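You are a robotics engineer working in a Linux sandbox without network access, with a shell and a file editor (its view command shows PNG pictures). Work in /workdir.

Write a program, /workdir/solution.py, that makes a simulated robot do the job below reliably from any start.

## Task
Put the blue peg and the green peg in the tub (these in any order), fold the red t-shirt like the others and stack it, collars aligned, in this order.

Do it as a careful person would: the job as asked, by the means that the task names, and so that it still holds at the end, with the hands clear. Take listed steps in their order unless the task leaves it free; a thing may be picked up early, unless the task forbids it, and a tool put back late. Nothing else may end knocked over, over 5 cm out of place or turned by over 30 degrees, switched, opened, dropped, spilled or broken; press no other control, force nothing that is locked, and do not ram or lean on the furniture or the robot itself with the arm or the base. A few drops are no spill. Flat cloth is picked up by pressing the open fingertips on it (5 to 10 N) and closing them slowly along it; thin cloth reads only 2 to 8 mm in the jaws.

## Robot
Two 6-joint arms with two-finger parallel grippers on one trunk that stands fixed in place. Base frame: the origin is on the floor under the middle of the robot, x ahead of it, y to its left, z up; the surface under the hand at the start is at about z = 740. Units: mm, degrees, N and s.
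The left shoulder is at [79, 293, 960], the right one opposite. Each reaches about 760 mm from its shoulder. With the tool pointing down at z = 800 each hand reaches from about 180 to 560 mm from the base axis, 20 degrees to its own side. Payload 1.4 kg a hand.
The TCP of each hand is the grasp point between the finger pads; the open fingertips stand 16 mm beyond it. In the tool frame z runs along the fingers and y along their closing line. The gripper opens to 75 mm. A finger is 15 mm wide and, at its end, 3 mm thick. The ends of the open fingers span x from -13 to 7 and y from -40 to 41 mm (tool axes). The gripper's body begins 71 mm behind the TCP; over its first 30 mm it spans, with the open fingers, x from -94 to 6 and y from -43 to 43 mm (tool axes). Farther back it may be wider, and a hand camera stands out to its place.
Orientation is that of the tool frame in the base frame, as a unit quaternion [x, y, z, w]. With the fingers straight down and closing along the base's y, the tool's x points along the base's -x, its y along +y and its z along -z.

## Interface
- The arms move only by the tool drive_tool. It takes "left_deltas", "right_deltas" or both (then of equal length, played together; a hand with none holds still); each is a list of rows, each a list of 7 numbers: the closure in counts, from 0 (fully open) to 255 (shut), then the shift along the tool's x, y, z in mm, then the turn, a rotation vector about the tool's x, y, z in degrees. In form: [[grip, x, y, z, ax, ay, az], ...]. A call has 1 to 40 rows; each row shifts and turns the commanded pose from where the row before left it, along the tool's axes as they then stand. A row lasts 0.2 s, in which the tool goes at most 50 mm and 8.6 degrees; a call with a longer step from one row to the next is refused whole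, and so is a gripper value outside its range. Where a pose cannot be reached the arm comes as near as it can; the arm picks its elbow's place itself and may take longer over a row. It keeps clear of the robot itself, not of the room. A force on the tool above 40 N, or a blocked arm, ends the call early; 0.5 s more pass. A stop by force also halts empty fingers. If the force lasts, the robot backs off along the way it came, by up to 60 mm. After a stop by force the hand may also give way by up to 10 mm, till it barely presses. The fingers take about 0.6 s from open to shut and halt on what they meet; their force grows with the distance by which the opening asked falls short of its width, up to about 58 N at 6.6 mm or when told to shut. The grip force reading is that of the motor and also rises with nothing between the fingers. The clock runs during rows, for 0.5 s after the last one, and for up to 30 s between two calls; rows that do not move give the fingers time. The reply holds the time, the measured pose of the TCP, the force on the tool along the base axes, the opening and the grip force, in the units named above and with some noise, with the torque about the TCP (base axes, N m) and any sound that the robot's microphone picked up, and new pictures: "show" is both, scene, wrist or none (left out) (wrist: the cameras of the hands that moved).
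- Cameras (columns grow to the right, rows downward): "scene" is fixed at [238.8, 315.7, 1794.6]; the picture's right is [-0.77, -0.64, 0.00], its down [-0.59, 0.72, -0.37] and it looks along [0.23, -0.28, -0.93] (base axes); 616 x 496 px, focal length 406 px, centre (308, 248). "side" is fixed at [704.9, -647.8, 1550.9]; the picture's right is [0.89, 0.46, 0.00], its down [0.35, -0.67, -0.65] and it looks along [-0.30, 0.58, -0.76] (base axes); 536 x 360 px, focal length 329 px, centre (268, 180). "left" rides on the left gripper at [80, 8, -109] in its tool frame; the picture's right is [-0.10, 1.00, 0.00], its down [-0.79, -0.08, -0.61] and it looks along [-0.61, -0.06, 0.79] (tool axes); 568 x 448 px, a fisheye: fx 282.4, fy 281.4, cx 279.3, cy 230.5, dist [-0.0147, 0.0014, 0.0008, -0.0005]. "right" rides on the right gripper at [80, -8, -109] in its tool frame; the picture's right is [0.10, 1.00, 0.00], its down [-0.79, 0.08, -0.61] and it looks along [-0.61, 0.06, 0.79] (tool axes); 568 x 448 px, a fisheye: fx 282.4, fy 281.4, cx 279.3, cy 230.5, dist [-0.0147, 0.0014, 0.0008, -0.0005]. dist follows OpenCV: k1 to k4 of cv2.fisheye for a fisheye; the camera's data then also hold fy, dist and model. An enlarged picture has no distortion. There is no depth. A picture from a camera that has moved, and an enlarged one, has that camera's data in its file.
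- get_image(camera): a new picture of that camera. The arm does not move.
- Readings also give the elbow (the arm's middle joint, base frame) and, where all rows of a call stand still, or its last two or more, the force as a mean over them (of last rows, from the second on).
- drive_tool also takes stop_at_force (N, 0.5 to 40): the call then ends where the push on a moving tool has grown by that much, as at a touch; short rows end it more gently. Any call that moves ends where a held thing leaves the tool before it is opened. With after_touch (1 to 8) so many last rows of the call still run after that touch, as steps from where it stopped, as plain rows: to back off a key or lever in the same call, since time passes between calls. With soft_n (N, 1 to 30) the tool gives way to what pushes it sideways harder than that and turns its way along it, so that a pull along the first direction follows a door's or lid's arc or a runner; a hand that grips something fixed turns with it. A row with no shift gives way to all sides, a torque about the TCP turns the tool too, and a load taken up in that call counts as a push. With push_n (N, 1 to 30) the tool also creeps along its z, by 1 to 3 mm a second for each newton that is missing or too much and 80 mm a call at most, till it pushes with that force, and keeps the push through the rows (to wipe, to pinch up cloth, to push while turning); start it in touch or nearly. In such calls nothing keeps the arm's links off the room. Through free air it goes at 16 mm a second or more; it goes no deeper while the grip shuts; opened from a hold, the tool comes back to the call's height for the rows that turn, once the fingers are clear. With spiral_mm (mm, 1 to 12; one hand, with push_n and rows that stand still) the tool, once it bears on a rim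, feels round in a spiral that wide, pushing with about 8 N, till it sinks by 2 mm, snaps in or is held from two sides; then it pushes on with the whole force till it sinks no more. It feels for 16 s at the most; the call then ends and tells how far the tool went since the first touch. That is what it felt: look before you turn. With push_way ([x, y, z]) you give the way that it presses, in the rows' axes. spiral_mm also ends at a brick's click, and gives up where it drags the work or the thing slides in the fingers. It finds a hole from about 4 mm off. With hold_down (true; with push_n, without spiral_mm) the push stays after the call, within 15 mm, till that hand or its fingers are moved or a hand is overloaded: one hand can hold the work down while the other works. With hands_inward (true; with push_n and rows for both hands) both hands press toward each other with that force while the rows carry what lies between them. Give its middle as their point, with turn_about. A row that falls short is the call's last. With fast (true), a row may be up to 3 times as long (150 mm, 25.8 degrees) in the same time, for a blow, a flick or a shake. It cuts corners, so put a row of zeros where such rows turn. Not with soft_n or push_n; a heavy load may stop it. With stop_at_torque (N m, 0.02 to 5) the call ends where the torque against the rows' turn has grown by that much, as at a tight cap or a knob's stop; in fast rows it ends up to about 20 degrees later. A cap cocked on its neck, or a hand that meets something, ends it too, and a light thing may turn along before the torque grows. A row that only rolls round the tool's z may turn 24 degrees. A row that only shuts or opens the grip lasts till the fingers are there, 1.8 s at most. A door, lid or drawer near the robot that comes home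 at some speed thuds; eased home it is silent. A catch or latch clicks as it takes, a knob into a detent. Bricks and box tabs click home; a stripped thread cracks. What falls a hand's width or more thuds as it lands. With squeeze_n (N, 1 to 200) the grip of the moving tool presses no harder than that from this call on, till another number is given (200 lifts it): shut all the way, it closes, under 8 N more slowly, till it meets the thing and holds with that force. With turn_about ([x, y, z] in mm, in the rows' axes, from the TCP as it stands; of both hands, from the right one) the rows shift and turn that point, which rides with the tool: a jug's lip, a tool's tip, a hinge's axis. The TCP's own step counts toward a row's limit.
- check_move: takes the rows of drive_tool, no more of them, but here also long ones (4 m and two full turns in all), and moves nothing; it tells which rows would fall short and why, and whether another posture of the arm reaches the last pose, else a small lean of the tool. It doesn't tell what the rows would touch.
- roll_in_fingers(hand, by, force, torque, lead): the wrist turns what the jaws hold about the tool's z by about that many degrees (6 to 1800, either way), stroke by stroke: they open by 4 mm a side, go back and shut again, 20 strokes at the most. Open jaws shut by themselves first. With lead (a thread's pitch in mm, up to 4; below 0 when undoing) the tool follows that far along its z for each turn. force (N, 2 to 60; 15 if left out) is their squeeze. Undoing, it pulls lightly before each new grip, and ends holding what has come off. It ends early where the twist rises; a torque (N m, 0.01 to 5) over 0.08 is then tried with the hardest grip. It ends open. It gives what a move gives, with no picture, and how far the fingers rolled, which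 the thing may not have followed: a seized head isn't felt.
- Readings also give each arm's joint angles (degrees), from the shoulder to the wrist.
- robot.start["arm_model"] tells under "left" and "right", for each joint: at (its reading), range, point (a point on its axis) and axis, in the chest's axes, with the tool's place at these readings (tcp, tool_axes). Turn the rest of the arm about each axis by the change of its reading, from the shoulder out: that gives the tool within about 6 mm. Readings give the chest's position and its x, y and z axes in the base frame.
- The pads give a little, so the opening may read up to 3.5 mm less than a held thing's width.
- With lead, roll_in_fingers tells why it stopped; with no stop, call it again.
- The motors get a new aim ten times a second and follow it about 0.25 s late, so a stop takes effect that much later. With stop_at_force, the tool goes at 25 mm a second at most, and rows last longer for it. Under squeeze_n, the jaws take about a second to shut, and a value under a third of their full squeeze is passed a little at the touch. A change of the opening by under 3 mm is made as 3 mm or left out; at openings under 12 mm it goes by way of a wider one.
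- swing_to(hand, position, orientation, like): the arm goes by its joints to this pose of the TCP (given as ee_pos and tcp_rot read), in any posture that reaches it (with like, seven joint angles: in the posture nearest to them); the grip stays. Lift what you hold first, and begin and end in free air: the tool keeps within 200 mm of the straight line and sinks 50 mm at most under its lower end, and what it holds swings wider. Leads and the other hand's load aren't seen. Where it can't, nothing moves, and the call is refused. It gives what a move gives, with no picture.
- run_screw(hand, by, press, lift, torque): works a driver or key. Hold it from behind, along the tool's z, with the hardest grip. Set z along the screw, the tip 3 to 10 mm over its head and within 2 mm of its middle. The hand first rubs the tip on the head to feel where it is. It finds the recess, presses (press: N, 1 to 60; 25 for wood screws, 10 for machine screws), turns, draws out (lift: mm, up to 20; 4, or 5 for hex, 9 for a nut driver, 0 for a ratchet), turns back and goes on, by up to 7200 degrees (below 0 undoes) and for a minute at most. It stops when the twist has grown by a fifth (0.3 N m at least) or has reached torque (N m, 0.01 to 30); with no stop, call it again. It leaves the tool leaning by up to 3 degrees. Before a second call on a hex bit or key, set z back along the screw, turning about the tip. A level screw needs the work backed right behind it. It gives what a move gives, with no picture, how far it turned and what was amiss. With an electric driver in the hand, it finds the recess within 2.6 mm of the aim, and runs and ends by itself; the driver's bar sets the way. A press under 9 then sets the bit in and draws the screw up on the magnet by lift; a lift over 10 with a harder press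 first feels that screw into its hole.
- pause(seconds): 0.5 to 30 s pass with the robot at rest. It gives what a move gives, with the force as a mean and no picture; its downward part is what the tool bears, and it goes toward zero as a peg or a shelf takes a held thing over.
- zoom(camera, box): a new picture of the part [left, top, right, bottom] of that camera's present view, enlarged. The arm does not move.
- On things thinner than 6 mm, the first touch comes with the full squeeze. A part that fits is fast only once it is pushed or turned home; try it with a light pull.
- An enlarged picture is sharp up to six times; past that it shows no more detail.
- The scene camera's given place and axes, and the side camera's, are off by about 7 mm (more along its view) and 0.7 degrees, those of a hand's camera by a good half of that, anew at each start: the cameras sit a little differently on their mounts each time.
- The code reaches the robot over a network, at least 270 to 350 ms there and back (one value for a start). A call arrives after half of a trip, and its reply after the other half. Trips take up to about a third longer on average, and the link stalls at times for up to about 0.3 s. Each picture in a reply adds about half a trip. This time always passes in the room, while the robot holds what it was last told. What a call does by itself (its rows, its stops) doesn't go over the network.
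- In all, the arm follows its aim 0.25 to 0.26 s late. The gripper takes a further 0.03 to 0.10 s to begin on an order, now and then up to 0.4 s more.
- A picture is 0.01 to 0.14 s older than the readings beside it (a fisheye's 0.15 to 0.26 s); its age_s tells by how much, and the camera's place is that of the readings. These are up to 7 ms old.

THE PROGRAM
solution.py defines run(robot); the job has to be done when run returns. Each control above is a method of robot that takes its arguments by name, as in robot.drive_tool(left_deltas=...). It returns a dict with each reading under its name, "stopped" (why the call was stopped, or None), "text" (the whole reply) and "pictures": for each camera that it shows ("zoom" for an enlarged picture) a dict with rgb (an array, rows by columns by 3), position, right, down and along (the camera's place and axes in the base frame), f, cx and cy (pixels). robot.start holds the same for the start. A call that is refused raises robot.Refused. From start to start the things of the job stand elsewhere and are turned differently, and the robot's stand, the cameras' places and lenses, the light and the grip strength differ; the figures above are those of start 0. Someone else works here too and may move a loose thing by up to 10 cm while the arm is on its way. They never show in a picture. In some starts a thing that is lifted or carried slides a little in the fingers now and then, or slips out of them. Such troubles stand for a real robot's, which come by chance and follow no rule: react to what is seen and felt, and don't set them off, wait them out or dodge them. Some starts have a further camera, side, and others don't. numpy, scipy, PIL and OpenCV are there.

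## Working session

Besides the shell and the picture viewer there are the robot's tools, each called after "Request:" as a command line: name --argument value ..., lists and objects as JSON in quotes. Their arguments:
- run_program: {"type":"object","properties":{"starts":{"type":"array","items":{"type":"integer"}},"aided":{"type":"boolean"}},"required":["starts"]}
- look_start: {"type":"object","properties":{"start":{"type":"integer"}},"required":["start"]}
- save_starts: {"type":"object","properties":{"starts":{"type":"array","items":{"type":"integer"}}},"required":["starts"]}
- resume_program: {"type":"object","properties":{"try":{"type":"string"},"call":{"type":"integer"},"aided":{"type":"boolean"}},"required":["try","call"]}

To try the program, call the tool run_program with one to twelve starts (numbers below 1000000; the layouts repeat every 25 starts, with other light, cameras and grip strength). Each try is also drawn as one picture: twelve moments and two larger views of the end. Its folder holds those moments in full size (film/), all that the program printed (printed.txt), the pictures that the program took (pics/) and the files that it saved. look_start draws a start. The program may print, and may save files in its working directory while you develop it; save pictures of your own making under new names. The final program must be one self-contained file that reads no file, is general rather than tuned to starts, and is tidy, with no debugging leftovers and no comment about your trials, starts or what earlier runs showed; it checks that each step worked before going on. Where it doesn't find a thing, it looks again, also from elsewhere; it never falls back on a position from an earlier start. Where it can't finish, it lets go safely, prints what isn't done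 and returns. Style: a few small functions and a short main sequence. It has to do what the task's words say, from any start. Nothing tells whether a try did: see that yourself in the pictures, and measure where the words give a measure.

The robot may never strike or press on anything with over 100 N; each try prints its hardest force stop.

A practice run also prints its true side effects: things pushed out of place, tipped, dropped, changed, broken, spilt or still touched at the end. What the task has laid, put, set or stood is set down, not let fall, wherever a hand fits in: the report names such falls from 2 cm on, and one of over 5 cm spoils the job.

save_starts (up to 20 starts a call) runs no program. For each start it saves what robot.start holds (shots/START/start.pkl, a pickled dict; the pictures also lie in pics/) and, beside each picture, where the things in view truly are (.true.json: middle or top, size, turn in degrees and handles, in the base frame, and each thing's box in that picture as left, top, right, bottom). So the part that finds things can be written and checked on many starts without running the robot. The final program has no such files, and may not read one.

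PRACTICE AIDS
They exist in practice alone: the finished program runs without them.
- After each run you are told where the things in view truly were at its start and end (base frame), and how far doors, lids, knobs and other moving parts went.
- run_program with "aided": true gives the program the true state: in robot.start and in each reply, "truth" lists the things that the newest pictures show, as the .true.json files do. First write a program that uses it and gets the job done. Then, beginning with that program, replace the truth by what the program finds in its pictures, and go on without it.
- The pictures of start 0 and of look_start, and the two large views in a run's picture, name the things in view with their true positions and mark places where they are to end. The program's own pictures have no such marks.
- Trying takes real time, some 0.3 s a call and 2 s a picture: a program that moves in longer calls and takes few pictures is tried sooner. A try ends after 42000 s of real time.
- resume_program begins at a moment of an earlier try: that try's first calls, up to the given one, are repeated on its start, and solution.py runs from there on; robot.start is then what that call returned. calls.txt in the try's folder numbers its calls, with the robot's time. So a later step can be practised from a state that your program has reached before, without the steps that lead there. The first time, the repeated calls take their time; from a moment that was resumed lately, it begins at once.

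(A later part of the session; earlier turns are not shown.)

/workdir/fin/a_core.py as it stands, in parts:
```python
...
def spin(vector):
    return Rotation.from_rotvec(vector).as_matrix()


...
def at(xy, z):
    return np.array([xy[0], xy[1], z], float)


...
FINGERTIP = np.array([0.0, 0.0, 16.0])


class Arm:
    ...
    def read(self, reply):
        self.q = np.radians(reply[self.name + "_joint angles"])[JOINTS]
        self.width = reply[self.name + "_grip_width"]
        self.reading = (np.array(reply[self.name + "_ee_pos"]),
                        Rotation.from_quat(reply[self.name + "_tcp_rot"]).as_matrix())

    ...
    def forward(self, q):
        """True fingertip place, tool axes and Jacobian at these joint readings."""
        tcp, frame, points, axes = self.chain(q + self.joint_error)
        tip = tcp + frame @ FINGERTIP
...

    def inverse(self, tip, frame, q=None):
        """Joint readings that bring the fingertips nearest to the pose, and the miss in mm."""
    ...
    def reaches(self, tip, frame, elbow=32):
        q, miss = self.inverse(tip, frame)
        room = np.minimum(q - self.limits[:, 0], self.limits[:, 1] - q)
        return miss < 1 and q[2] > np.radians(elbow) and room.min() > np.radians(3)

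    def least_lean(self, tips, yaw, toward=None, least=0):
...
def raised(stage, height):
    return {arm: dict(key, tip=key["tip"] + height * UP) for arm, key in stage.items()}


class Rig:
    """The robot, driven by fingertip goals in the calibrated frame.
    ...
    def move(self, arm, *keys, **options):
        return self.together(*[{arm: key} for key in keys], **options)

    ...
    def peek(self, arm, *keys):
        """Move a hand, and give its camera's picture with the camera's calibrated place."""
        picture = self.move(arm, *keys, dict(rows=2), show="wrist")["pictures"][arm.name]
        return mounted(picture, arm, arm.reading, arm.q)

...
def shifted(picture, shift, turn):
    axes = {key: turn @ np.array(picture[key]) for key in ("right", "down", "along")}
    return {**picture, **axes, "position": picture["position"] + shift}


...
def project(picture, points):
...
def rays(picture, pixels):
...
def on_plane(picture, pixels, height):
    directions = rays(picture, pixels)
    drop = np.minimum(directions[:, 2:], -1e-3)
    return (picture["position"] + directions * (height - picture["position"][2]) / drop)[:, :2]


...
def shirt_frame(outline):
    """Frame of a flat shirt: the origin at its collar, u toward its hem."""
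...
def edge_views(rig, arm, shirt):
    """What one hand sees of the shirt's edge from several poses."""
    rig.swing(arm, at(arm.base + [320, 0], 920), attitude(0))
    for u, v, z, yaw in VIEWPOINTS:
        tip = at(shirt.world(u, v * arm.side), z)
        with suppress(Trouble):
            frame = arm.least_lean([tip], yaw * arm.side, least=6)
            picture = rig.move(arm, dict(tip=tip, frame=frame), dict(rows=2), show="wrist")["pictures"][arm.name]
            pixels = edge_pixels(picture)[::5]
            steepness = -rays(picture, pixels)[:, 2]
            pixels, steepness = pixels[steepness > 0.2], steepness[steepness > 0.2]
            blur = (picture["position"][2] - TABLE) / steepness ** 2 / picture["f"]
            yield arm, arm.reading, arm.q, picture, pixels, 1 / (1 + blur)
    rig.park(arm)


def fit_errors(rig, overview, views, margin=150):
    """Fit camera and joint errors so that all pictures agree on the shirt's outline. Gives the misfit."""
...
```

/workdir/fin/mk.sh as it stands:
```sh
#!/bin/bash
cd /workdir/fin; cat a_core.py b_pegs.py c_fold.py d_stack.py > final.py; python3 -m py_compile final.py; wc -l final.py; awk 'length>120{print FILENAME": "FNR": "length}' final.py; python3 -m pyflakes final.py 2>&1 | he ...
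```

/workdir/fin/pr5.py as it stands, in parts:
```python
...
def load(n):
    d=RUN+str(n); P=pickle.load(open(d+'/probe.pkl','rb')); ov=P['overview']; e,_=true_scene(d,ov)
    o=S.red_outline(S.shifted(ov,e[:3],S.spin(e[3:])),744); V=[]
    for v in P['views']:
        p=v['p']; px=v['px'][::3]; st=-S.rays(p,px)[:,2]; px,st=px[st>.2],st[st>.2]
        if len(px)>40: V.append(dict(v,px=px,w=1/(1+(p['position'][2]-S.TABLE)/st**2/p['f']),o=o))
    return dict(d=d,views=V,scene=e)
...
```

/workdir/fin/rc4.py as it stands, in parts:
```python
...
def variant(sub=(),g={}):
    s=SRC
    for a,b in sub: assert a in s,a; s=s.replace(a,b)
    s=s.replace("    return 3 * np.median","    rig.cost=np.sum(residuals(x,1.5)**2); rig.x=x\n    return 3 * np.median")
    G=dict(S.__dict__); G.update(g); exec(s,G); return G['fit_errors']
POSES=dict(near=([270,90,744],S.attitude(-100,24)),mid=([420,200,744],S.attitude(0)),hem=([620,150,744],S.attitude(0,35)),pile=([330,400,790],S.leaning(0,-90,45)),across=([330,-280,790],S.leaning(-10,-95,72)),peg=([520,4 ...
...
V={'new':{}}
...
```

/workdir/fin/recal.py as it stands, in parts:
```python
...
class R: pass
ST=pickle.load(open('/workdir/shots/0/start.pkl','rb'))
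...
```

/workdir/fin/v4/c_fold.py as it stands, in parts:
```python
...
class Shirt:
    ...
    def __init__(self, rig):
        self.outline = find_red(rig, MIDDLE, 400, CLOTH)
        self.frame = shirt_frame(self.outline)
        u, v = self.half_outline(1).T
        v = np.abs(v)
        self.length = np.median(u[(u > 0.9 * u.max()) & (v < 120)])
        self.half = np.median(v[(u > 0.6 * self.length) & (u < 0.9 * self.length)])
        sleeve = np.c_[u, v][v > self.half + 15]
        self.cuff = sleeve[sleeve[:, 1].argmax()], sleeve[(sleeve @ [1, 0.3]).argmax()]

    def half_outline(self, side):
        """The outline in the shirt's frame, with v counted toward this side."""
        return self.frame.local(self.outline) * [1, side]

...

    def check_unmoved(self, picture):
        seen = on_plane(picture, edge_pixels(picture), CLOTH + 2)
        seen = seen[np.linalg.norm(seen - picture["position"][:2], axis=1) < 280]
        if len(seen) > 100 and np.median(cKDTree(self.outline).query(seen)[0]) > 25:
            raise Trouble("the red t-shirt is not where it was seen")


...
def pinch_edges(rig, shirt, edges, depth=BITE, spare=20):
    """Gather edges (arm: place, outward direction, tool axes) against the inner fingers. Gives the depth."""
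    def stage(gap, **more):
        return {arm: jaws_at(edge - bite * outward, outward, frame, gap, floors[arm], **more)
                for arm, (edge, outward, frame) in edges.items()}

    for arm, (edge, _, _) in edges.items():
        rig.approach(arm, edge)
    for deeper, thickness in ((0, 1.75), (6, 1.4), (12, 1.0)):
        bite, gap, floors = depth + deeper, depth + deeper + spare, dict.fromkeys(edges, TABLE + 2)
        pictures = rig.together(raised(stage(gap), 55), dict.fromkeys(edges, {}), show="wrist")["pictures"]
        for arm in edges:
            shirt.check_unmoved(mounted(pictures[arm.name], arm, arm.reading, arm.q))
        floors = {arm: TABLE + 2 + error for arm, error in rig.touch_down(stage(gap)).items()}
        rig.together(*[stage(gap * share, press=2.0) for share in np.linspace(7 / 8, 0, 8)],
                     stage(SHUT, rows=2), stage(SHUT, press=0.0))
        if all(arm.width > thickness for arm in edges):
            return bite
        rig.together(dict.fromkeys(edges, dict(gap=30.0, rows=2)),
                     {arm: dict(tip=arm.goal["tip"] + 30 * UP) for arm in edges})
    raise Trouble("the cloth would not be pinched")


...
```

```bash
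cd /workdir; cp fin/v4/final.py solution.py; cat runs/043_start320/printed.txt
```

```text
10.4 [   5.   55.   53.   72.   90. -105.] [   5.   54.   53.   73.   90. -105.] [-1. -2.  1.] [-9.0, 1.7, -1.9] ["left joints allow a turn about the tool's z of: [10.0, -40.0]"]
11.6 [   5.   57.   48.   75.   90. -105.] [   5.   57.   48.   75.   90. -105.] [ 2. -1.  1.] [-9.7, 0.0, -1.7] ["left joints allow a turn about the tool's z of: [10.0, -30.0]"]
12.8 [   5.   61.   41.   78.   90. -105.] [   5.   61.   41.   72.   90. -105.] [23. -4. -0.] [-12.5, 0.5, -2.9] ["left joints allow a turn about the tool's z of: [10.0, -20.0]"]
14.0 [   5.   65.   33.   82.   90. -105.] [   5.   65.   32.   69.   90. -106.] [61. -8. 14.] [-13.5, 1.1, -3.3] ["left joints allow a turn about the tool's z of: [10.0, -10.0]"]
27.6 [ 42.  55.  69.  23. 123.  41.] [ 43.  55.  70.  23. 123.  41.] [-3. -2.  1.] [-4.3, 5.0, 0.0] ["left joints allow a turn about the tool's z of: [160.0, -70.0]"]
28.9 [ 42.  62.  56.  29. 123.  40.] [ 42.  61.  58.  28. 123.  40.] [-3. -1.  2.] [-6.5, 6.2, 0.7] ["left joints allow a turn about the tool's z of: [160.0, -80.0]"]
30.1 [ 42.  64.  51.  32. 123.  40.] [ 42.  63.  53.  31. 123.  40.] [-3. -1.  2.] [-7.3, 7.2, 0.5] ["left joints allow a turn about the tool's z of: [160.0, -80.0]"]
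31.3 [ 42.  67.  46.  34. 123.  40.] [ 42.  66.  47.  34. 123.  40.] [-2. -1.  1.] [-7.2, 7.7, 0.5] ["left joints allow a turn about the tool's z of: [160.0, -80.0]"]
32.5 [ 42.  71.  39.  38. 123.  40.] [ 42.  71.  39.  38. 123.  40.] [-4.  0. -4.] [-8.3, 7.8, 1.0] ["left joints allow a turn about the tool's z of: [20.0, -80.0]"]
33.6 [ 42.  76.  28.  43. 123.  40.] [ 42.  75.  29.  42. 123.  40.] [-0. -3.  3.] [-7.2, 6.3, 0.9] ["left joints allow a turn about the tool's z of: [0.0, -80.0]"]
35.3 [ 42.  55.  69.  23. 123.  41.] [ 42.  56.  70.  24. 123.  41.] [ -6.   5. -14.] [5.7, -6.6, -2.3] ["left joints allow a turn about the tool's z of: [160.0, -70.0]"]
```

```bash
cd /workdir/fin; python3 - <<'E'
def sub(a,b):
    global s
    assert s.count(a)==1,a; s=s.replace(a,b)
s=open('a_core.py').read()
sub("""        q, miss = self.inverse(tip, frame)
        room = np.minimum(q - self.limits[:, 0], self.limits[:, 1] - q)
        return miss < 1 and q[2] > np.radians(elbow) and room.min() > np.radians(3)
""","""        \"\"\"Whether a pose is in easy reach, both as the joints are read and as they truly stand.\"\"\"
        def easy(q, miss, error=0.0):
            room = np.minimum(q + error - self.limits[:, 0], self.limits[:, 1] - q - error)
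            return miss < 1 and (q + error)[2] > np.radians(elbow) and room.min() > np.radians(3)

        return easy(*self.inverse(tip, frame)) and easy(*self.inverse(tip + self.base_error, frame), self.joint_error)
""")
sub("FINGERTIP = np.array([0.0, 0.0, 16.0])\n","FINGERTIP = np.array([0.0, 0.0, 16.0])\nSETTLE = dict(rows=4)  # a hand's picture lags behind its readings\n")
sub("""self.move(arm, *keys, dict(rows=2), show="wrist")""","""self.move(arm, *keys, SETTLE, show="wrist")""")
sub("""dict(tip=tip, frame=frame), dict(rows=2), show="wrist")""","""dict(tip=tip, frame=frame), SETTLE, show="wrist")""")
open('a_core.py','w').write(s)
s=open('c_fold.py').read()
sub("""raised(stage(gap), 55), dict.fromkeys(edges, {}), show""","""raised(stage(gap), 55), dict.fromkeys(edges, SETTLE), show""")
sub("""        self.frame = shirt_frame(self.outline)
        u, v = self.half_outline(1).T
""","""        self.frame, self.tolerance = shirt_frame(self.outline), 25
        u, v = self.half_outline(1).T
""")
sub("""    def check_unmoved(self, picture):
""","""    def check_unmoved(self, picture):
        \"\"\"Raise if a hand's camera sees the shirt elsewhere. A doubt that comes again must be a greater one.\"\"\"
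""")
sub("""query(seen)[0]) > 25:
""","""query(seen)[0]) > self.tolerance:
            self.tolerance += 12
""")
open('c_fold.py','w').write(s)
E
./mk.sh 2>&1 | head -1
cat > rc6.py <<'E'
"""held-out test: calibrate as the program does, then compare with a calibration from all probe views"""
from rc4 import *
import rc4
RUNS={320:'039_start320',318:'039_start318',300:'038_start300',331:'039_start331'}
def probe(n,rig):
    P=pickle.load(open(f'/workdir/runs/041_start{n}/probe.pkl','rb')); V=[]
    for v in P['views']:
        p=v['p']; px=v['px'][::5]; st=-S.rays(p,px)[:,2]; px,st=px[st>.2],st[st>.2]
        if len(px)>25 and not v['again']: V.append((getattr(rig,v['arm']),v['reading'],v['q'],p,px,1/(1+(p['position'][2]-S.TABLE)/st**2/p['f'])))
    return P['overview'],V
def scene(rig,ov): return S.shifted(ov,rig.scene_error[:3],S.spin(rig.scene_error[3:]))
def job(n):
    best,ov,views,fs=load('/workdir/runs/'+RUNS[n]); pov,PV=probe(n,best); variant()(best,pov,PV+views); out={}
    for name in ['old',*VS]:
        rig,ov,views,fs=load('/workdir/runs/'+RUNS[n])
        if name=='old':
            r=R(); r.start=ST; og=O.Rig(r); O.fit_errors(og,ov,[(getattr(og,v[0].name),*v[1:]) for v in views]); rig.scene_error=og.scene_error
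            for a,b in zip(rig.arms,og.arms): a.joint_error,a.camera_error,a.base_error=b.joint_error,b.camera_error,np.zeros(3)
        else: variant(**VS[name])(rig,ov,views)
        E=[]
        for a,b in zip(rig.arms,best.arms):
            M=np.diag([1,a.side,1])
            for t,f in POSES.values():
                t=M@t; seen=S.at(S.on_plane(scene(rig,ov),S.project(scene(best,ov),t[None]),t[2])[0],t[2]); q=a.inverse(seen,M@f@M)[0]
                E.append(M@(b.forward(q)[0]-t))
        out[name]=np.array(E).reshape(2,-1,3)
    return out
sp=lambda j,c,r:dict(g=dict(ARM_SPREAD=np.r_[np.radians(j),[c]*3,r]))
VS={'new':{},'r2.5':sp([.6,.6,.8,2.5,2,2],3,[2.5]*3),'c2':sp([.5,.5,.6,2.5,1.5,2],2.3,[3,2.5,3])}
if __name__=='__main__':
    with mp.Pool(2) as p: T=p.map(job,RUNS)
    print(list(POSES))
    for name in T[0]:
        E=np.concatenate([t[name] for t in T]); print(name,'rms',np.sqrt((E**2).mean((0,1))),'\n mean',*E.mean(0),'\n max ',*np.abs(E).max(0))
E
time python3 rc6.py
```

```text
1384 final.py
['near', 'mid', 'hem', 'pile', 'across', 'peg']
old rms [3.7 6.2 2.7] 
 mean [ 0.5  3.2 -1.4] [-0.8 -1.4 -1.6] [-3.5 -2.5 -3.2] [ 2.6 -6.1 -0.5] [-1.3  6.  -3.3] [ 0.2 -6.9 -2.2] 
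 max  [ 4.5 11.   4.6] [4.9 7.4 3.3] [9.7 7.4 6.4] [ 7.6 13.5  3.4] [ 6.4 16.5  7.1] [ 5.9 15.2  3.5]
new rms [2.5 3.1 2.8] 
 mean [-0.2  1.6 -2.7] [-0.4 -1.3 -2.4] [-1.9 -2.6 -2.5] [ 1.2 -3.2 -2.1] [-2.7  2.2 -2.5] [ 0.8 -4.1 -2.3] 
 max  [4.1 4.7 5.6] [4.  3.1 3.3] [5.  5.5 4.3] [4.3 7.5 3.1] [6.5 4.3 4.2] [3.6 6.2 4.1]
r2.5 rms [2.6 3.1 1.9] 
 mean [ 0.2  2.  -1.9] [-0.3 -0.9 -1.6] [-2.3 -2.1 -1.5] [ 1.4 -2.9 -1.5] [-2.8  3.6 -1.5] [ 0.6 -3.9 -1.5] 
 max  [3.5 5.1 4.7] [3.7 2.4 2.4] [5.5 4.7 3.2] [4.4 7.2 1.9] [6.6 5.8 3.1] [3.5 6.2 3.2]
c2 rms [2.6 3.2 2.7] 
 mean [-0.   2.  -2.4] [-0.5 -0.9 -2.4] [-2.5 -2.  -2.4] [ 1.  -3.  -2.4] [-3.   3.7 -2.4] [ 0.4 -3.9 -2.5] 
 max  [4.  5.2 4.4] [4.  2.3 3.5] [5.8 4.3 4. ] [3.7 7.8 3.4] [6.3 5.8 3.8] [2.9 6.6 4.2]
real	0m49.144s
user	1m35.048s
sys	0m0.387s
```

```bash
cd /workdir/fin && ls && wc -l *.py && cat mk.sh && cat a_core.py
```

```text
__pycache__
a_core.py
al.py
b_pegs.py
b_probe.py
b_stack.py
bodymap.py
c_fold.py
chk.py
cmp.py
cmp2.py
d_stack.py
exp.py
exp_tail.py
final.py
finals.py
flat.py
flips.py
full.py
full_exp.py
halves.py
harness.py
hoists.py
lay.py
measure.py
mk.sh
mkres.py
old_final.py
packets.py
pats.py
pr.pkl
pr.py
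pr2.py
pr3.py
pr4.pkl
pr4.py
pr5.py
probe_tail.py
rc2.py
rc3.py
rc4.pkl
rc4.py
rc5.py
rc6.py
recal.py
seq.py
stages.py
stk.py
tab.py
tops.py
tru.pkl
tru.py
tru2.py
tru3.py
tru4.py
undefined.py
v1
v2
v3
v4
wsheet.py
   614 a_core.py
    11 al.py
   197 b_pegs.py
    25 b_probe.py
    13 b_stack.py
    10 bodymap.py
   304 c_fold.py
    11 chk.py
    52 cmp.py
    19 cmp2.py
   269 d_stack.py
  1444 exp.py
    32 exp_tail.py
  1384 final.py
    13 finals.py
    13 flat.py
    20 flips.py
    42 full.py
    42 full_exp.py
    19 halves.py
    54 harness.py
    12 hoists.py
    25 lay.py
    25 measure.py
    11 mkres.py
  1372 old_final.py
    10 packets.py
    12 pats.py
    22 pr.py
    30 pr2.py
     9 pr3.py
    37 pr4.py
    19 pr5.py
    20 probe_tail.py
    15 rc2.py
    27 rc3.py
    42 rc4.py
    12 rc5.py
    34 rc6.py
    37 recal.py
    12 seq.py
    33 stages.py
    28 stk.py
    12 tab.py
    13 tops.py
    52 tru.py
    10 tru2.py
    46 tru3.py
    17 tru4.py
    13 undefined.py
     6 wsheet.py
  6601 total
#!/bin/bash
cd /workdir/fin; cat a_core.py b_pegs.py c_fold.py d_stack.py > final.py; python3 -m py_compile final.py; wc -l final.py; awk 'length>120{print FILENAME": "FNR": "length}' final.py; python3 -m pyflakes final.py 2>&1 | head
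"""Put the blue and the green peg in the tub, then fold the red t-shirt and stack it on the pile.

Places are fingertip places in the base frame (mm), angles are degrees, and forces are newtons.
"""
from contextlib import suppress
from itertools import product

import cv2
import numpy as np
from scipy.ndimage import map_coordinates
from scipy.optimize import least_squares
from scipy.spatial import cKDTree
from scipy.spatial.transform import Rotation

TABLE = 740.0
CLOTH = TABLE + 4.0
MIDDLE = np.array([440.0, 0.0])
UP = np.array([0.0, 0.0, 1.0])
SIDE = {"left": 1, "right": -1}
OPEN, SHUT = 75.0, 0.0


class Trouble(Exception):
    """A step did not work."""


# ---------------------------------------------------------------- geometry

def spin(vector):
    return Rotation.from_rotvec(vector).as_matrix()


def unit(vector):
    return vector / np.linalg.norm(vector)


def turn_between(a, b):
    return Rotation.from_matrix(a.T @ b).as_rotvec()


def degrees_between(a, b):
    return np.degrees(np.linalg.norm(turn_between(a, b)))


def along(degrees):
    return np.array([np.cos(np.radians(degrees)), np.sin(np.radians(degrees))])


def bearing(vector):
    return np.degrees(np.arctan2(vector[1], vector[0]))


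def wrap(degrees, period=360):
    return (degrees + period / 2) % period - period / 2


def at(xy, z):
    return np.array([xy[0], xy[1], z], float)


def attitude(yaw, pitch=0.0, roll=0.0):
    """Tool axes with the fingers down, leaning by pitch toward yaw and by roll to the left of it."""
    lean = Rotation.from_euler("ZXY", [yaw, roll, -pitch], degrees=True)
    return lean.as_matrix() @ np.diag([-1.0, 1.0, -1.0])


def leaning(yaw, toward, degrees):
    """Tool axes with the fingers down at this yaw, then leant over to point toward a bearing."""
    return spin(at(along(toward - 90), 0) * np.radians(degrees)) @ attitude(yaw)


class Frame:
    """Plane coordinates: u along the heading, v to the left of it."""

    def __init__(self, origin, yaw):
        self.origin, self.yaw = np.array(origin, float), yaw
        self.axes = np.array([along(yaw), along(yaw + 90)])

    def local(self, points):
        return (points - self.origin) @ self.axes.T

    def world(self, u, v):
        return self.origin + np.array([u, v]) @ self.axes

    def moved(self, u, v):
        return Frame(self.world(u, v), self.yaw)

    def toward(self, other, share):
        return Frame(self.origin + (other.origin - self.origin) * share, self.yaw + (other.yaw - self.yaw) * share)

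    def headed_near(self, yaw):
        return Frame(self.origin, yaw + wrap(self.yaw - yaw, 180))

    def agrees_with(self, other):
        return np.linalg.norm(self.origin - other.origin) < 15 and abs(wrap(self.yaw - other.yaw, 180)) < 15


def area(outline):
    return cv2.contourArea(outline.astype(np.float32)) if len(outline) else 0.0


def centroid(outline):
    moments = cv2.moments(outline.astype(np.float32))
    return np.array([moments["m10"], moments["m01"]]) / moments["m00"]


def boxed(outline, yaw):
    """Middle frame and size of the rectangle with this heading round an outline."""
    frame = Frame([0, 0], yaw)
    local = frame.local(outline)
    return frame.moved(*(local.min(0) + local.max(0)) / 2), np.ptp(local, axis=0)


def squared(outline, yaw):
    """Middle frame and size of a roughly rectangular outline, headed near yaw."""
    hull = cv2.approxPolyDP(cv2.convexHull(outline.astype(np.float32)), 2, True)[:, 0]
    edges = (np.roll(hull, 1, 0) - hull) @ [1, 1j]
    turn = np.degrees(np.angle(np.sum(np.abs(edges) ** 2 * np.exp(4j * np.angle(edges))))) / 4
    return boxed(outline, yaw + wrap(turn - yaw, 90))


def mirror_axis(outline):
    """Frame at the centroid of an outline, along its best axis of symmetry."""
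    centre, tree = centroid(outline), cKDTree(outline)

    def misfit(yaw):
        frame = Frame(centre, yaw)
        return tree.query(centre + frame.local(outline[::4]) * [1, -1] @ frame.axes)[0].mean()

    rough = min(range(-90, 90, 3), key=misfit)
    return Frame(centre, min(np.arange(rough - 3, rough + 3, 0.2), key=misfit))


def follow(frame, marks, outline):
    """Move a frame so that the marks (in its coordinates) lie on the outline again."""
    tree = cKDTree(outline)

    def misses(x):
        moved = Frame(frame.origin + x[:2], frame.yaw + x[2] / 4)
        return np.r_[tree.query(moved.origin + marks @ moved.axes, k=2)[0].mean(1), 0.05 * x]

    x = np.zeros(3)
    for scale in (10.0, 2.0):
        x = least_squares(misses, x + 1e-3, loss="cauchy", f_scale=scale, x_scale=5).x
    return Frame(frame.origin + x[:2], frame.yaw + x[2] / 4)


# ---------------------------------------------------------------- arms

JOINTS = [0, 1, 3, 4, 5, 6]
FRICTION_LAG = np.radians([0.2, 0.3, 0.95, 1.4, 0.85, 1.0])
LAG_PER_REACH = np.radians([0.0, 2.6, 0.0, 0.0, 0.0, 0.0]) / 1000  # rad / mm
STEADY_SAG = np.radians([0.0, 0.25, 0.1, 0.0, 0.0, 0.0])
STIFFNESS = np.array([80.0, 80.0, 80.0, 10.0, 10.0, 10.0]) * 1000  # N mm / rad
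REST = np.radians([0.0, 18.0, 90.0, 72.0, 90.0, 0.0])
FINGERTIP = np.array([0.0, 0.0, 16.0])
SETTLE = dict(rows=4)  # a hand's picture lags behind its readings


class Arm:
    """Kinematics of one arm, with what is known of its errors and of its present command."""

    def __init__(self, name, start):
        model, chest = start["arm_model"][name], np.array(start["chest position"])
        self.name, self.side = name, SIDE[name]
        self.zero = np.radians(model["at"])[JOINTS]
        self.limits = np.radians(model["range"])[JOINTS]
        self.limits[2, 0] = np.radians(18)
        self.points = np.array(model["point"])[JOINTS] + chest
        self.axes = np.array([unit(axis) for axis in np.array(model["axis"])[JOINTS]])
        self.tcp = np.array(model["tcp"]) + chest
        self.frame = Rotation.from_matrix(np.array(model["tool_axes"]).T).as_matrix()
        self.base = self.points[0, :2]
        self.set_errors(np.zeros(12))
        self.read(start)
        self.restart(self.reading, OPEN)

    def set_errors(self, errors):
        """Take the errors of the joints, of the camera's place, and of the TCP's place in the rest posture."""
        self.joint_error, self.camera_error, at_rest = np.split(errors, [6, 9])
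        self.base_error = at_rest + self.chain(REST)[0] - self.chain(REST + self.joint_error)[0]

    def read(self, reply):
        self.q = np.radians(reply[self.name + "_joint angles"])[JOINTS]
        self.width = reply[self.name + "_grip_width"]
        self.reading = (np.array(reply[self.name + "_ee_pos"]),
                        Rotation.from_quat(reply[self.name + "_tcp_rot"]).as_matrix())

    def restart(self, command, gap):
        """Go on from where the arm stands, under the given commanded TCP pose."""
        self.command, self.lead = command, np.zeros(6)
        tip, frame = self.pose()
        self.goal = dict(tip=tip, frame=frame, gap=gap, press=0.0)

    def chain(self, q):
        """TCP, tool axes, joint places and joint axes at these joint angles."""
        turns = spin(self.axes * (q - self.zero)[:, None])
        frame, shift, points, axes = np.eye(3), np.zeros(3), [], []
        for point, axis, turn in zip(self.points, self.axes, turns):
            points.append(frame @ point + shift)
            axes.append(frame @ axis)
            shift = shift + frame @ (point - turn @ point)
            frame = frame @ turn
        return frame @ self.tcp + shift, frame @ self.frame, np.array(points), np.array(axes)

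    def forward(self, q):
        """True fingertip place, tool axes and Jacobian at these joint readings."""
        tcp, frame, points, axes = self.chain(q + self.joint_error)
        tip = tcp + frame @ FINGERTIP
        return tip + self.base_error, frame, np.vstack([np.cross(axes, tip - points).T, axes.T])

    def inverse(self, tip, frame, q=None):
        """Joint readings that bring the fingertips nearest to the pose, and the miss in mm."""
        q = self.zero if q is None else q
        weight = np.array([1, 1, 1, 200, 200, 200])
        for _ in range(40):
            here, axes, jacobian = self.forward(q)
            miss = np.r_[tip - here, axes @ turn_between(axes, frame)] * weight
            if np.abs(miss).max() < 0.1:
                break
            jacobian = jacobian * weight[:, None]
            step = np.linalg.solve(jacobian.T @ jacobian + 100 * np.eye(6), jacobian.T @ miss)
            q = np.clip(q + step * min(1, 0.4 / np.abs(step).max()), *self.limits.T)
        return q, np.linalg.norm(miss)

    def pose(self):
        return self.forward(self.q)[:2]

    def reading_at(self, tip, frame):
        return self.chain(self.inverse(tip, frame)[0])[:2]

    def shortfall(self):
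        """How far the fingertips stand from their goal, as far as friction explains it."""
        return np.clip(self.goal["tip"] - self.pose()[0], -10, 10)

    def reaches(self, tip, frame, elbow=32):
        """Whether a pose is in easy reach, both as the joints are read and as they truly stand."""
        def easy(q, miss, error=0.0):
            room = np.minimum(q + error - self.limits[:, 0], self.limits[:, 1] - q - error)
            return miss < 1 and (q + error)[2] > np.radians(elbow) and room.min() > np.radians(3)

        return easy(*self.inverse(tip, frame)) and easy(*self.inverse(tip + self.base_error, frame), self.joint_error)

    def least_lean(self, tips, yaw, toward=None, least=0):
        """Tool axes with this yaw, leaning as little as brings all these places into easy reach."""
        for degrees in range(least, 56, 2):
            frame = leaning(yaw, yaw if toward is None else toward, degrees)
            if all(self.reaches(tip, frame) for tip in tips):
                return frame
        raise Trouble(f"the {self.name} hand cannot reach {tips[0].round()}")

    def way_up(self):
        """A place well above the table that the hand reaches with its present tool axes."""
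        tip, frame = self.goal["tip"], self.goal["frame"]
        for height, pull in product((max(tip[2], 885), 850, 820), range(0, 200, 20)):
            place = at(tip[:2] + pull * unit(self.base - tip[:2]), height)
            if self.reaches(place, frame, elbow=26):
                return place
        return tip

    def commands(self, goals):
        """TCP poses to command so that the soft, sticky joints follow these goals."""
        q, poses = self.q, []
        for goal in goals:
            target, miss = self.inverse(goal["tip"], goal["frame"], q)
            if miss > 16:
                raise Trouble(f"the {self.name} hand cannot reach {goal['tip'].round()}")
            travel, q = target - q, target
            self.lead = self.lead + np.minimum(1, (travel / np.radians(0.4)) ** 2) * (np.sign(travel) - self.lead)
            lag = FRICTION_LAG + LAG_PER_REACH * np.linalg.norm(self.chain(q)[2][4, :2] - self.base)
            push = -goal["press"] * self.forward(q)[2][2] / STIFFNESS
            poses.append(self.chain(np.clip(q + self.lead * lag - STEADY_SAG + push, *self.limits.T))[:2])
        return poses

    def rows_to(self, pose, gap, count):
        """So many rows of drive_tool that lead the command to a TCP pose."""
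        (place, frame), self.command = self.command, pose
        shift, turn = (pose[0] - place) / count, turn_between(frame, pose[1]) / count
        grip = int(round(255 * (1 - gap / OPEN)))
        return [[grip, *(shift @ frame @ spin(turn * k)).tolist(), *np.degrees(turn).tolist()] for k in range(count)]


def blend(a, b, share):
    goal = {key: a[key] + (b[key] - a[key]) * share for key in ("tip", "gap", "press")}
    return dict(goal, frame=a["frame"] @ spin(turn_between(a["frame"], b["frame"]) * share))


def raised(stage, height):
    return {arm: dict(key, tip=key["tip"] + height * UP) for arm, key in stage.items()}


class Rig:
    """The robot, driven by fingertip goals in the calibrated frame.

    A key changes some of a hand's goal (tip, frame, gap, press), in so many rows or at so long a step.
    A stage holds one key for every arm that takes part.
    """

    def __init__(self, robot):
        self.robot = robot
        self.left, self.right = self.arms = [Arm(name, robot.start) for name in SIDE]
        self.scene, self.scene_error = robot.start["pictures"]["scene"], np.zeros(6)
        self.parked = set()

    def take(self, reply):
        for arm in self.arms:
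            arm.read(reply)
        return reply

    def move(self, arm, *keys, **options):
        return self.together(*[{arm: key} for key in keys], **options)

    def together(self, *stages, step=35.0, **options):
        """Lead the arms through these stages, in step."""
        goals = {arm: [arm.goal] for arm in stages[0]}
        for stage in stages:
            legs = {arm: (goals[arm][-1], {**goals[arm][-1], **key}) for arm, key in stage.items()}
            count = int(np.ceil(max(max(end.get("rows", 1), degrees_between(start["frame"], end["frame"]) / 6.5,
                                        np.linalg.norm(end["tip"] - start["tip"]) / end.get("step", step))
                                    for start, end in legs.values())))
            for arm, (start, end) in legs.items():
                goals[arm] += [blend(start, end, (i + 1) / count) for i in range(count)]
        rows = {arm: [] for arm in goals}
        for i, poses in enumerate(zip(*[arm.commands(goals[arm][1:]) for arm in goals]), 1):
            count = int(np.ceil(max(max(np.linalg.norm(place - arm.command[0]) / 49,
                                        degrees_between(arm.command[1], frame) / 8.5, 1)
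                                    for arm, (place, frame) in zip(goals, poses))))
            for arm, pose in zip(goals, poses):
                arm.goal = goals[arm][i]
                rows[arm] += arm.rows_to(pose, arm.goal["gap"], count)
        return self.play(rows, options)

    def play(self, rows, options):
        """Drive the rows, and make sure that they were played to their end."""
        self.parked -= set(rows)
        total = max(map(len, rows.values()))
        for first in range(0, total, 40):
            deltas = {arm.name + "_deltas": rows[arm][first:first + 40] for arm in rows}
            reply = self.take(self.robot.drive_tool(**deltas, **(options if first + 40 >= total else {})))
            if reply["stopped"] or "out of reach" in reply["text"]:
                for arm in rows:
                    arm.restart(arm.reading, arm.goal["gap"])
                    if not reply["stopped"]:
                        with suppress(Trouble):
                            self.swing(arm, *arm.pose())
                raise Trouble(reply["stopped"] or "a hand fell short of its way")
        return reply

    def swing(self, arm, tip, frame):
        tcp, axes = arm.reading_at(tip, frame)
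        for _ in range(3):
            with suppress(self.robot.Refused):
                self.take(self.robot.swing_to(hand=arm.name, position=tcp.tolist(),
                                              orientation=Rotation.from_matrix(axes).as_quat().tolist()))
                arm.restart((tcp, axes), arm.goal["gap"])
                self.parked.discard(arm)
                return
            self.robot.pause(seconds=1)
        raise Trouble(f"the {arm.name} arm finds no way to {tip.round()}")

    def park(self, *arms):
        """Swing the arms out to the sides, clear of the scene camera's view of the table."""
        for arm in arms or self.arms:
            if arm not in self.parked:
                self.swing(arm, at(arm.base + 300 * along(80 * arm.side), 960), attitude(80 * arm.side))
                self.parked.add(arm)

    def approach(self, arm, xy):
        """Bring a parked arm over the table, short of a place."""
        if arm in self.parked:
            heading = bearing(xy - arm.base)
            reach = np.clip(np.linalg.norm(xy - arm.base), 300, 380)
            self.swing(arm, at(arm.base + reach * along(heading), 900), attitude(heading))

    def retreat(self, *arms):
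        """Draw the hands up and back, and park them."""
        self.together({arm: dict(tip=arm.way_up()) for arm in arms}, step=45)
        self.park(*arms)

    def touch_down(self, stage):
        """Lower the hands from above till they press lightly. Gives how much higher each met the floor."""
        self.together(raised(stage, 22), {arm: dict(key, step=8) for arm, key in stage.items()},
                      dict.fromkeys(stage, dict(press=5.0, rows=2)))
        return {arm: -arm.shortfall()[2] for arm in stage}

    def look(self, centre, radius):
        """An enlarged scene picture of the table round this place."""
        pixels = project(self.scene, np.array([at(centre + radius * along(a), TABLE) for a in range(0, 360, 30)]))
        size = np.array(self.scene["rgb"].shape[1::-1])
        box = np.r_[np.clip(pixels.min(0), 0, size - 20), np.clip(pixels.max(0), 20, size)]
        picture = self.robot.zoom(camera="scene", box=[int(b) for b in box])["pictures"]["zoom"]
        return shifted(picture, self.scene_error[:3], spin(self.scene_error[3:]))

    def peek(self, arm, *keys):
        """Move a hand, and give its camera's picture with the camera's calibrated place."""
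        picture = self.move(arm, *keys, SETTLE, show="wrist")["pictures"][arm.name]
        return mounted(picture, arm, arm.reading, arm.q)

    def views(self, centre, radius):
        """Pictures of the table: from above first, then more widely, then from the hands."""
        self.park()
        yield self.look(centre, radius)
        yield self.look(MIDDLE, 700)
        for arm in self.arms:
            for heading in np.array([30, -10, -50]) * arm.side:
                self.swing(arm, at(arm.base + 330 * along(heading), 960), attitude(heading, 15))
                yield self.peek(arm)
            self.park(arm)

    def find(self, finder, name, centre=MIDDLE, radius=600):
        for picture in self.views(centre, radius):
            if (found := finder(picture)) is not None:
                self.park()
                return found
        raise Trouble(f"{name} is nowhere to be seen")


def let_go_safely(rig, trouble):
    """Set down whatever the hands still hold, open them and park the arms."""
    print("trouble:", trouble)
    anyway = suppress(Trouble, rig.robot.Refused)
    busy = [arm for arm in rig.arms if arm not in rig.parked]
    if holding := [arm for arm in busy if arm.goal["gap"] == SHUT and arm.width > 1.2]:
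        with anyway:
            rig.together({arm: dict(tip=at(arm.goal["tip"], TABLE + 10), press=0.0) for arm in holding},
                         step=10, stop_at_force=14)
    for arm in busy:
        with anyway:
            rig.move(arm, dict(gap=34.0, press=0.0, rows=3), dict(rows=2), squeeze_n=200)
        for height in range(int(arm.goal["tip"][2]) + 20, int(TABLE) + 100, 20):
            with anyway:
                rig.move(arm, dict(tip=at(arm.goal["tip"], height)))
        with anyway:
            rig.move(arm, dict(tip=arm.way_up()))
        with anyway:
            rig.park(arm)


# ---------------------------------------------------------------- pictures

def shifted(picture, shift, turn):
    axes = {key: turn @ np.array(picture[key]) for key in ("right", "down", "along")}
    return {**picture, **axes, "position": picture["position"] + shift}


def mounted(picture, arm, reading, q):
    """A hand camera's picture with the camera's place corrected for the arm's errors."""
    tip, frame, _ = arm.forward(q)
    turn = frame @ reading[1].T
    place = tip + frame @ (arm.camera_error - FINGERTIP) + turn @ (picture["position"] - reading[0])
    return shifted(picture, place - picture["position"], turn)


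def project(picture, points):
    offset = points - picture["position"]
    x, y, z = (offset @ picture[key] for key in ("right", "down", "along"))
    if picture.get("model") == "fisheye":
        radius = np.hypot(x, y) + 1e-9
        angle = np.arctan2(radius, z)
        z = radius / (angle * np.polyval([*picture["dist"][::-1], 1], angle ** 2))
    return np.stack([picture["cx"] + picture["f"] * x / z,
                     picture["cy"] + picture.get("fy", picture["f"]) * y / z], -1)


def rays(picture, pixels):
    x = (pixels[:, 0] - picture["cx"]) / picture["f"]
    y = (pixels[:, 1] - picture["cy"]) / picture.get("fy", picture["f"])
    z = np.ones_like(x)
    if picture.get("model") == "fisheye":
        angle = radius = np.hypot(x, y) + 1e-9
        for _ in range(4):
            angle = radius / np.polyval([*picture["dist"][::-1], 1], angle ** 2)
        z = radius / np.tan(angle)
    directions = np.c_[x, y, z] @ np.array([picture["right"], picture["down"], picture["along"]])
    return directions / np.linalg.norm(directions, axis=1, keepdims=True)


def on_plane(picture, pixels, height):
    directions = rays(picture, pixels)
    drop = np.minimum(directions[:, 2:], -1e-3)
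    return (picture["position"] + directions * (height - picture["position"][2]) / drop)[:, :2]


def top_view(picture, centre, radius, height, pitch):
    """Colours and places on a level square round a place, rows along x and columns along y."""
    steps = np.arange(-radius, radius + pitch / 2, pitch)
    x, y = np.meshgrid(centre[0] + steps, centre[1] + steps, indexing="ij")
    pixels = project(picture, np.dstack([x, y, np.full_like(x, height)])).astype(np.float32)
    return cv2.remap(np.ascontiguousarray(picture["rgb"]), pixels, None, cv2.INTER_LINEAR), np.dstack([x, y])


def channels(rgb):
    return cv2.split(cv2.GaussianBlur(rgb.astype(np.float32), (0, 0), 0.8) + 4)


def redness(rgb):
    r, g, b = channels(rgb)
    return (r - np.maximum(g, 0.8 * b)) / (r + g) - np.maximum(0, (g - b) / (r + g))


def yellowness(rgb):
    r, g, b = channels(rgb)
    return (np.minimum(r, 1.3 * g) - b) / (r + b)


def tint(rgb, colour):
    """How blue or green each pixel is."""
    r, g, b = channels(rgb)
    own, other = (b, g) if colour == "blue" else (g, b)
    return (own - np.maximum(r, other)) / own


def largest_contour(mask):
    found = cv2.findContours(mask.astype(np.uint8), cv2.RETR_EXTERNAL, cv2.CHAIN_APPROX_NONE)[0]
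    return max(found, key=cv2.contourArea)[:, 0] if found else np.zeros((0, 2), int)


def red_contour(picture):
    red, light = redness(picture["rgb"]) > 0.24, channels(picture["rgb"])[0]
    return largest_contour(red & (light > 0.25 * np.percentile(light[red], 90)) if red.any() else red)


def red_outline(picture, height):
    """The red t-shirt's outline at this height, or None."""
    outline = on_plane(picture, red_contour(picture), height)
    return outline if area(outline) > 10000 else None


def find_red(rig, centre, radius, height):
    return rig.find(lambda picture: red_outline(picture, height), "the red t-shirt", centre, radius)


def edge_pixels(picture):
    """Points of the shirt's outline where it borders on bare table."""
    pixels = red_contour(picture)
    cols, rows = pixels.T
    down, right = np.gradient(cv2.GaussianBlur(redness(picture["rgb"]), (0, 0), 1.5))
    outward = -np.c_[right[rows, cols], down[rows, cols]]
    outward /= np.linalg.norm(outward, axis=1, keepdims=True) + 1e-9
    size = np.array(picture["rgb"].shape[1::-1])
    beyond = np.clip(pixels + 5 * outward, 0, size - 1).astype(int)
    r, g, b = cv2.GaussianBlur(picture["rgb"], (0, 0), 1)[beyond[:, 1], beyond[:, 0]].astype(float).T
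    clear = (r > 55) & (r > 1.03 * b) & (r < 1.5 * g) & (pixels.min(1) > 5) & ((size - pixels).min(1) > 6)
    return (pixels + 0.5 * outward)[clear]


def shirt_frame(outline):
    """Frame of a flat shirt: the origin at its collar, u toward its hem."""
    frame = mirror_axis(outline)
    u, v = frame.local(outline).T
    if u[np.abs(v).argmax()] > 0:
        frame, u = Frame(frame.origin, wrap(frame.yaw + 180)), -u
    return frame.moved(u.min(), 0)


# ---------------------------------------------------------------- calibration

SCENE_SPREAD = np.r_[5, 5, 8, np.radians([0.5, 0.5, 0.5])]
ARM_SPREAD = np.r_[np.radians([0.6, 0.6, 0.8, 2.5, 2, 2]), 3, 3, 3, 4, 4, 4]
VIEWPOINTS = ((200, 230, 850, 0), (350, 130, 810, 0), (230, 30, 810, -20),  # u, v over the shirt, z, yaw
              (130, -140, 810, -55), (70, 70, 830, -80), (120, 170, 880, -40))


def edge_views(rig, arm, shirt):
    """What one hand sees of the shirt's edge from several poses."""
    rig.swing(arm, at(arm.base + [320, 0], 920), attitude(0))
    for u, v, z, yaw in VIEWPOINTS:
        tip = at(shirt.world(u, v * arm.side), z)
        with suppress(Trouble):
            frame = arm.least_lean([tip], yaw * arm.side, least=6)
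            picture = rig.move(arm, dict(tip=tip, frame=frame), SETTLE, show="wrist")["pictures"][arm.name]
            pixels = edge_pixels(picture)[::5]
            steepness = -rays(picture, pixels)[:, 2]
            pixels, steepness = pixels[steepness > 0.2], steepness[steepness > 0.2]
            blur = (picture["position"][2] - TABLE) / steepness ** 2 / picture["f"]
            yield arm, arm.reading, arm.q, picture, pixels, 1 / (1 + blur)
    rig.park(arm)


def fit_errors(rig, overview, views, margin=150):
    """Fit camera and joint errors so that all pictures agree on the shirt's outline. Gives the misfit."""
    mask = np.zeros(np.add(overview["rgb"].shape[:2], 2 * margin), np.uint8)
    cv2.fillPoly(mask, [red_contour(overview).astype(np.int32) + margin], 1)
    distance = cv2.distanceTransform(1 - mask, cv2.DIST_L2, 5) - cv2.distanceTransform(mask, cv2.DIST_L2, 5)
    distance = cv2.GaussianBlur(distance - 0.5 * np.sign(distance), (0, 0), 1).astype(float)
    distance *= (overview["position"][2] - TABLE) / overview["f"]

    def residuals(x, scale):
        rig.scene_error = x[:6] * SCENE_SPREAD
        for arm, errors in zip(rig.arms, x[6:].reshape(2, -1) * ARM_SPREAD):
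            arm.set_errors(errors)
        scene, misses = shifted(overview, rig.scene_error[:3], spin(rig.scene_error[3:])), []
        for arm, reading, q, picture, pixels, weights in views:
            points = on_plane(mounted(picture, arm, reading, q), pixels, CLOTH)
            seen = project(scene, np.c_[points, np.full(len(points), CLOTH)]) + margin
            misses.append(weights * map_coordinates(distance, seen.T[::-1], order=1, mode="nearest"))
        misses = np.concatenate(misses)
        return np.r_[np.sign(misses) * scale * np.sqrt(np.log1p((misses / scale) ** 2)) / 3, x]

    x = np.zeros(len(SCENE_SPREAD) + 2 * len(ARM_SPREAD))
    for scale in (20.0, 6.0, 1.5):
        x = least_squares(residuals, x, args=(scale,), max_nfev=12).x
    return 3 * np.median(np.abs(residuals(x, 1e3)[:-len(x)]))


def calibrate(rig):
    """Learn where the cameras and fingertips truly are, with the flat shirt as the pattern."""
    for _ in range(3):
        rig.scene_error = np.zeros(6)
        outline = find_red(rig, MIDDLE, 400, CLOTH)
        overview, shirt = rig.look(centroid(outline), 380), shirt_frame(outline)
        if fit_errors(rig, overview, [view for arm in rig.arms for view in edge_views(rig, arm, shirt)]) < 2.5:
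            return
    raise Trouble("the cameras do not agree on where the red t-shirt lies")
```

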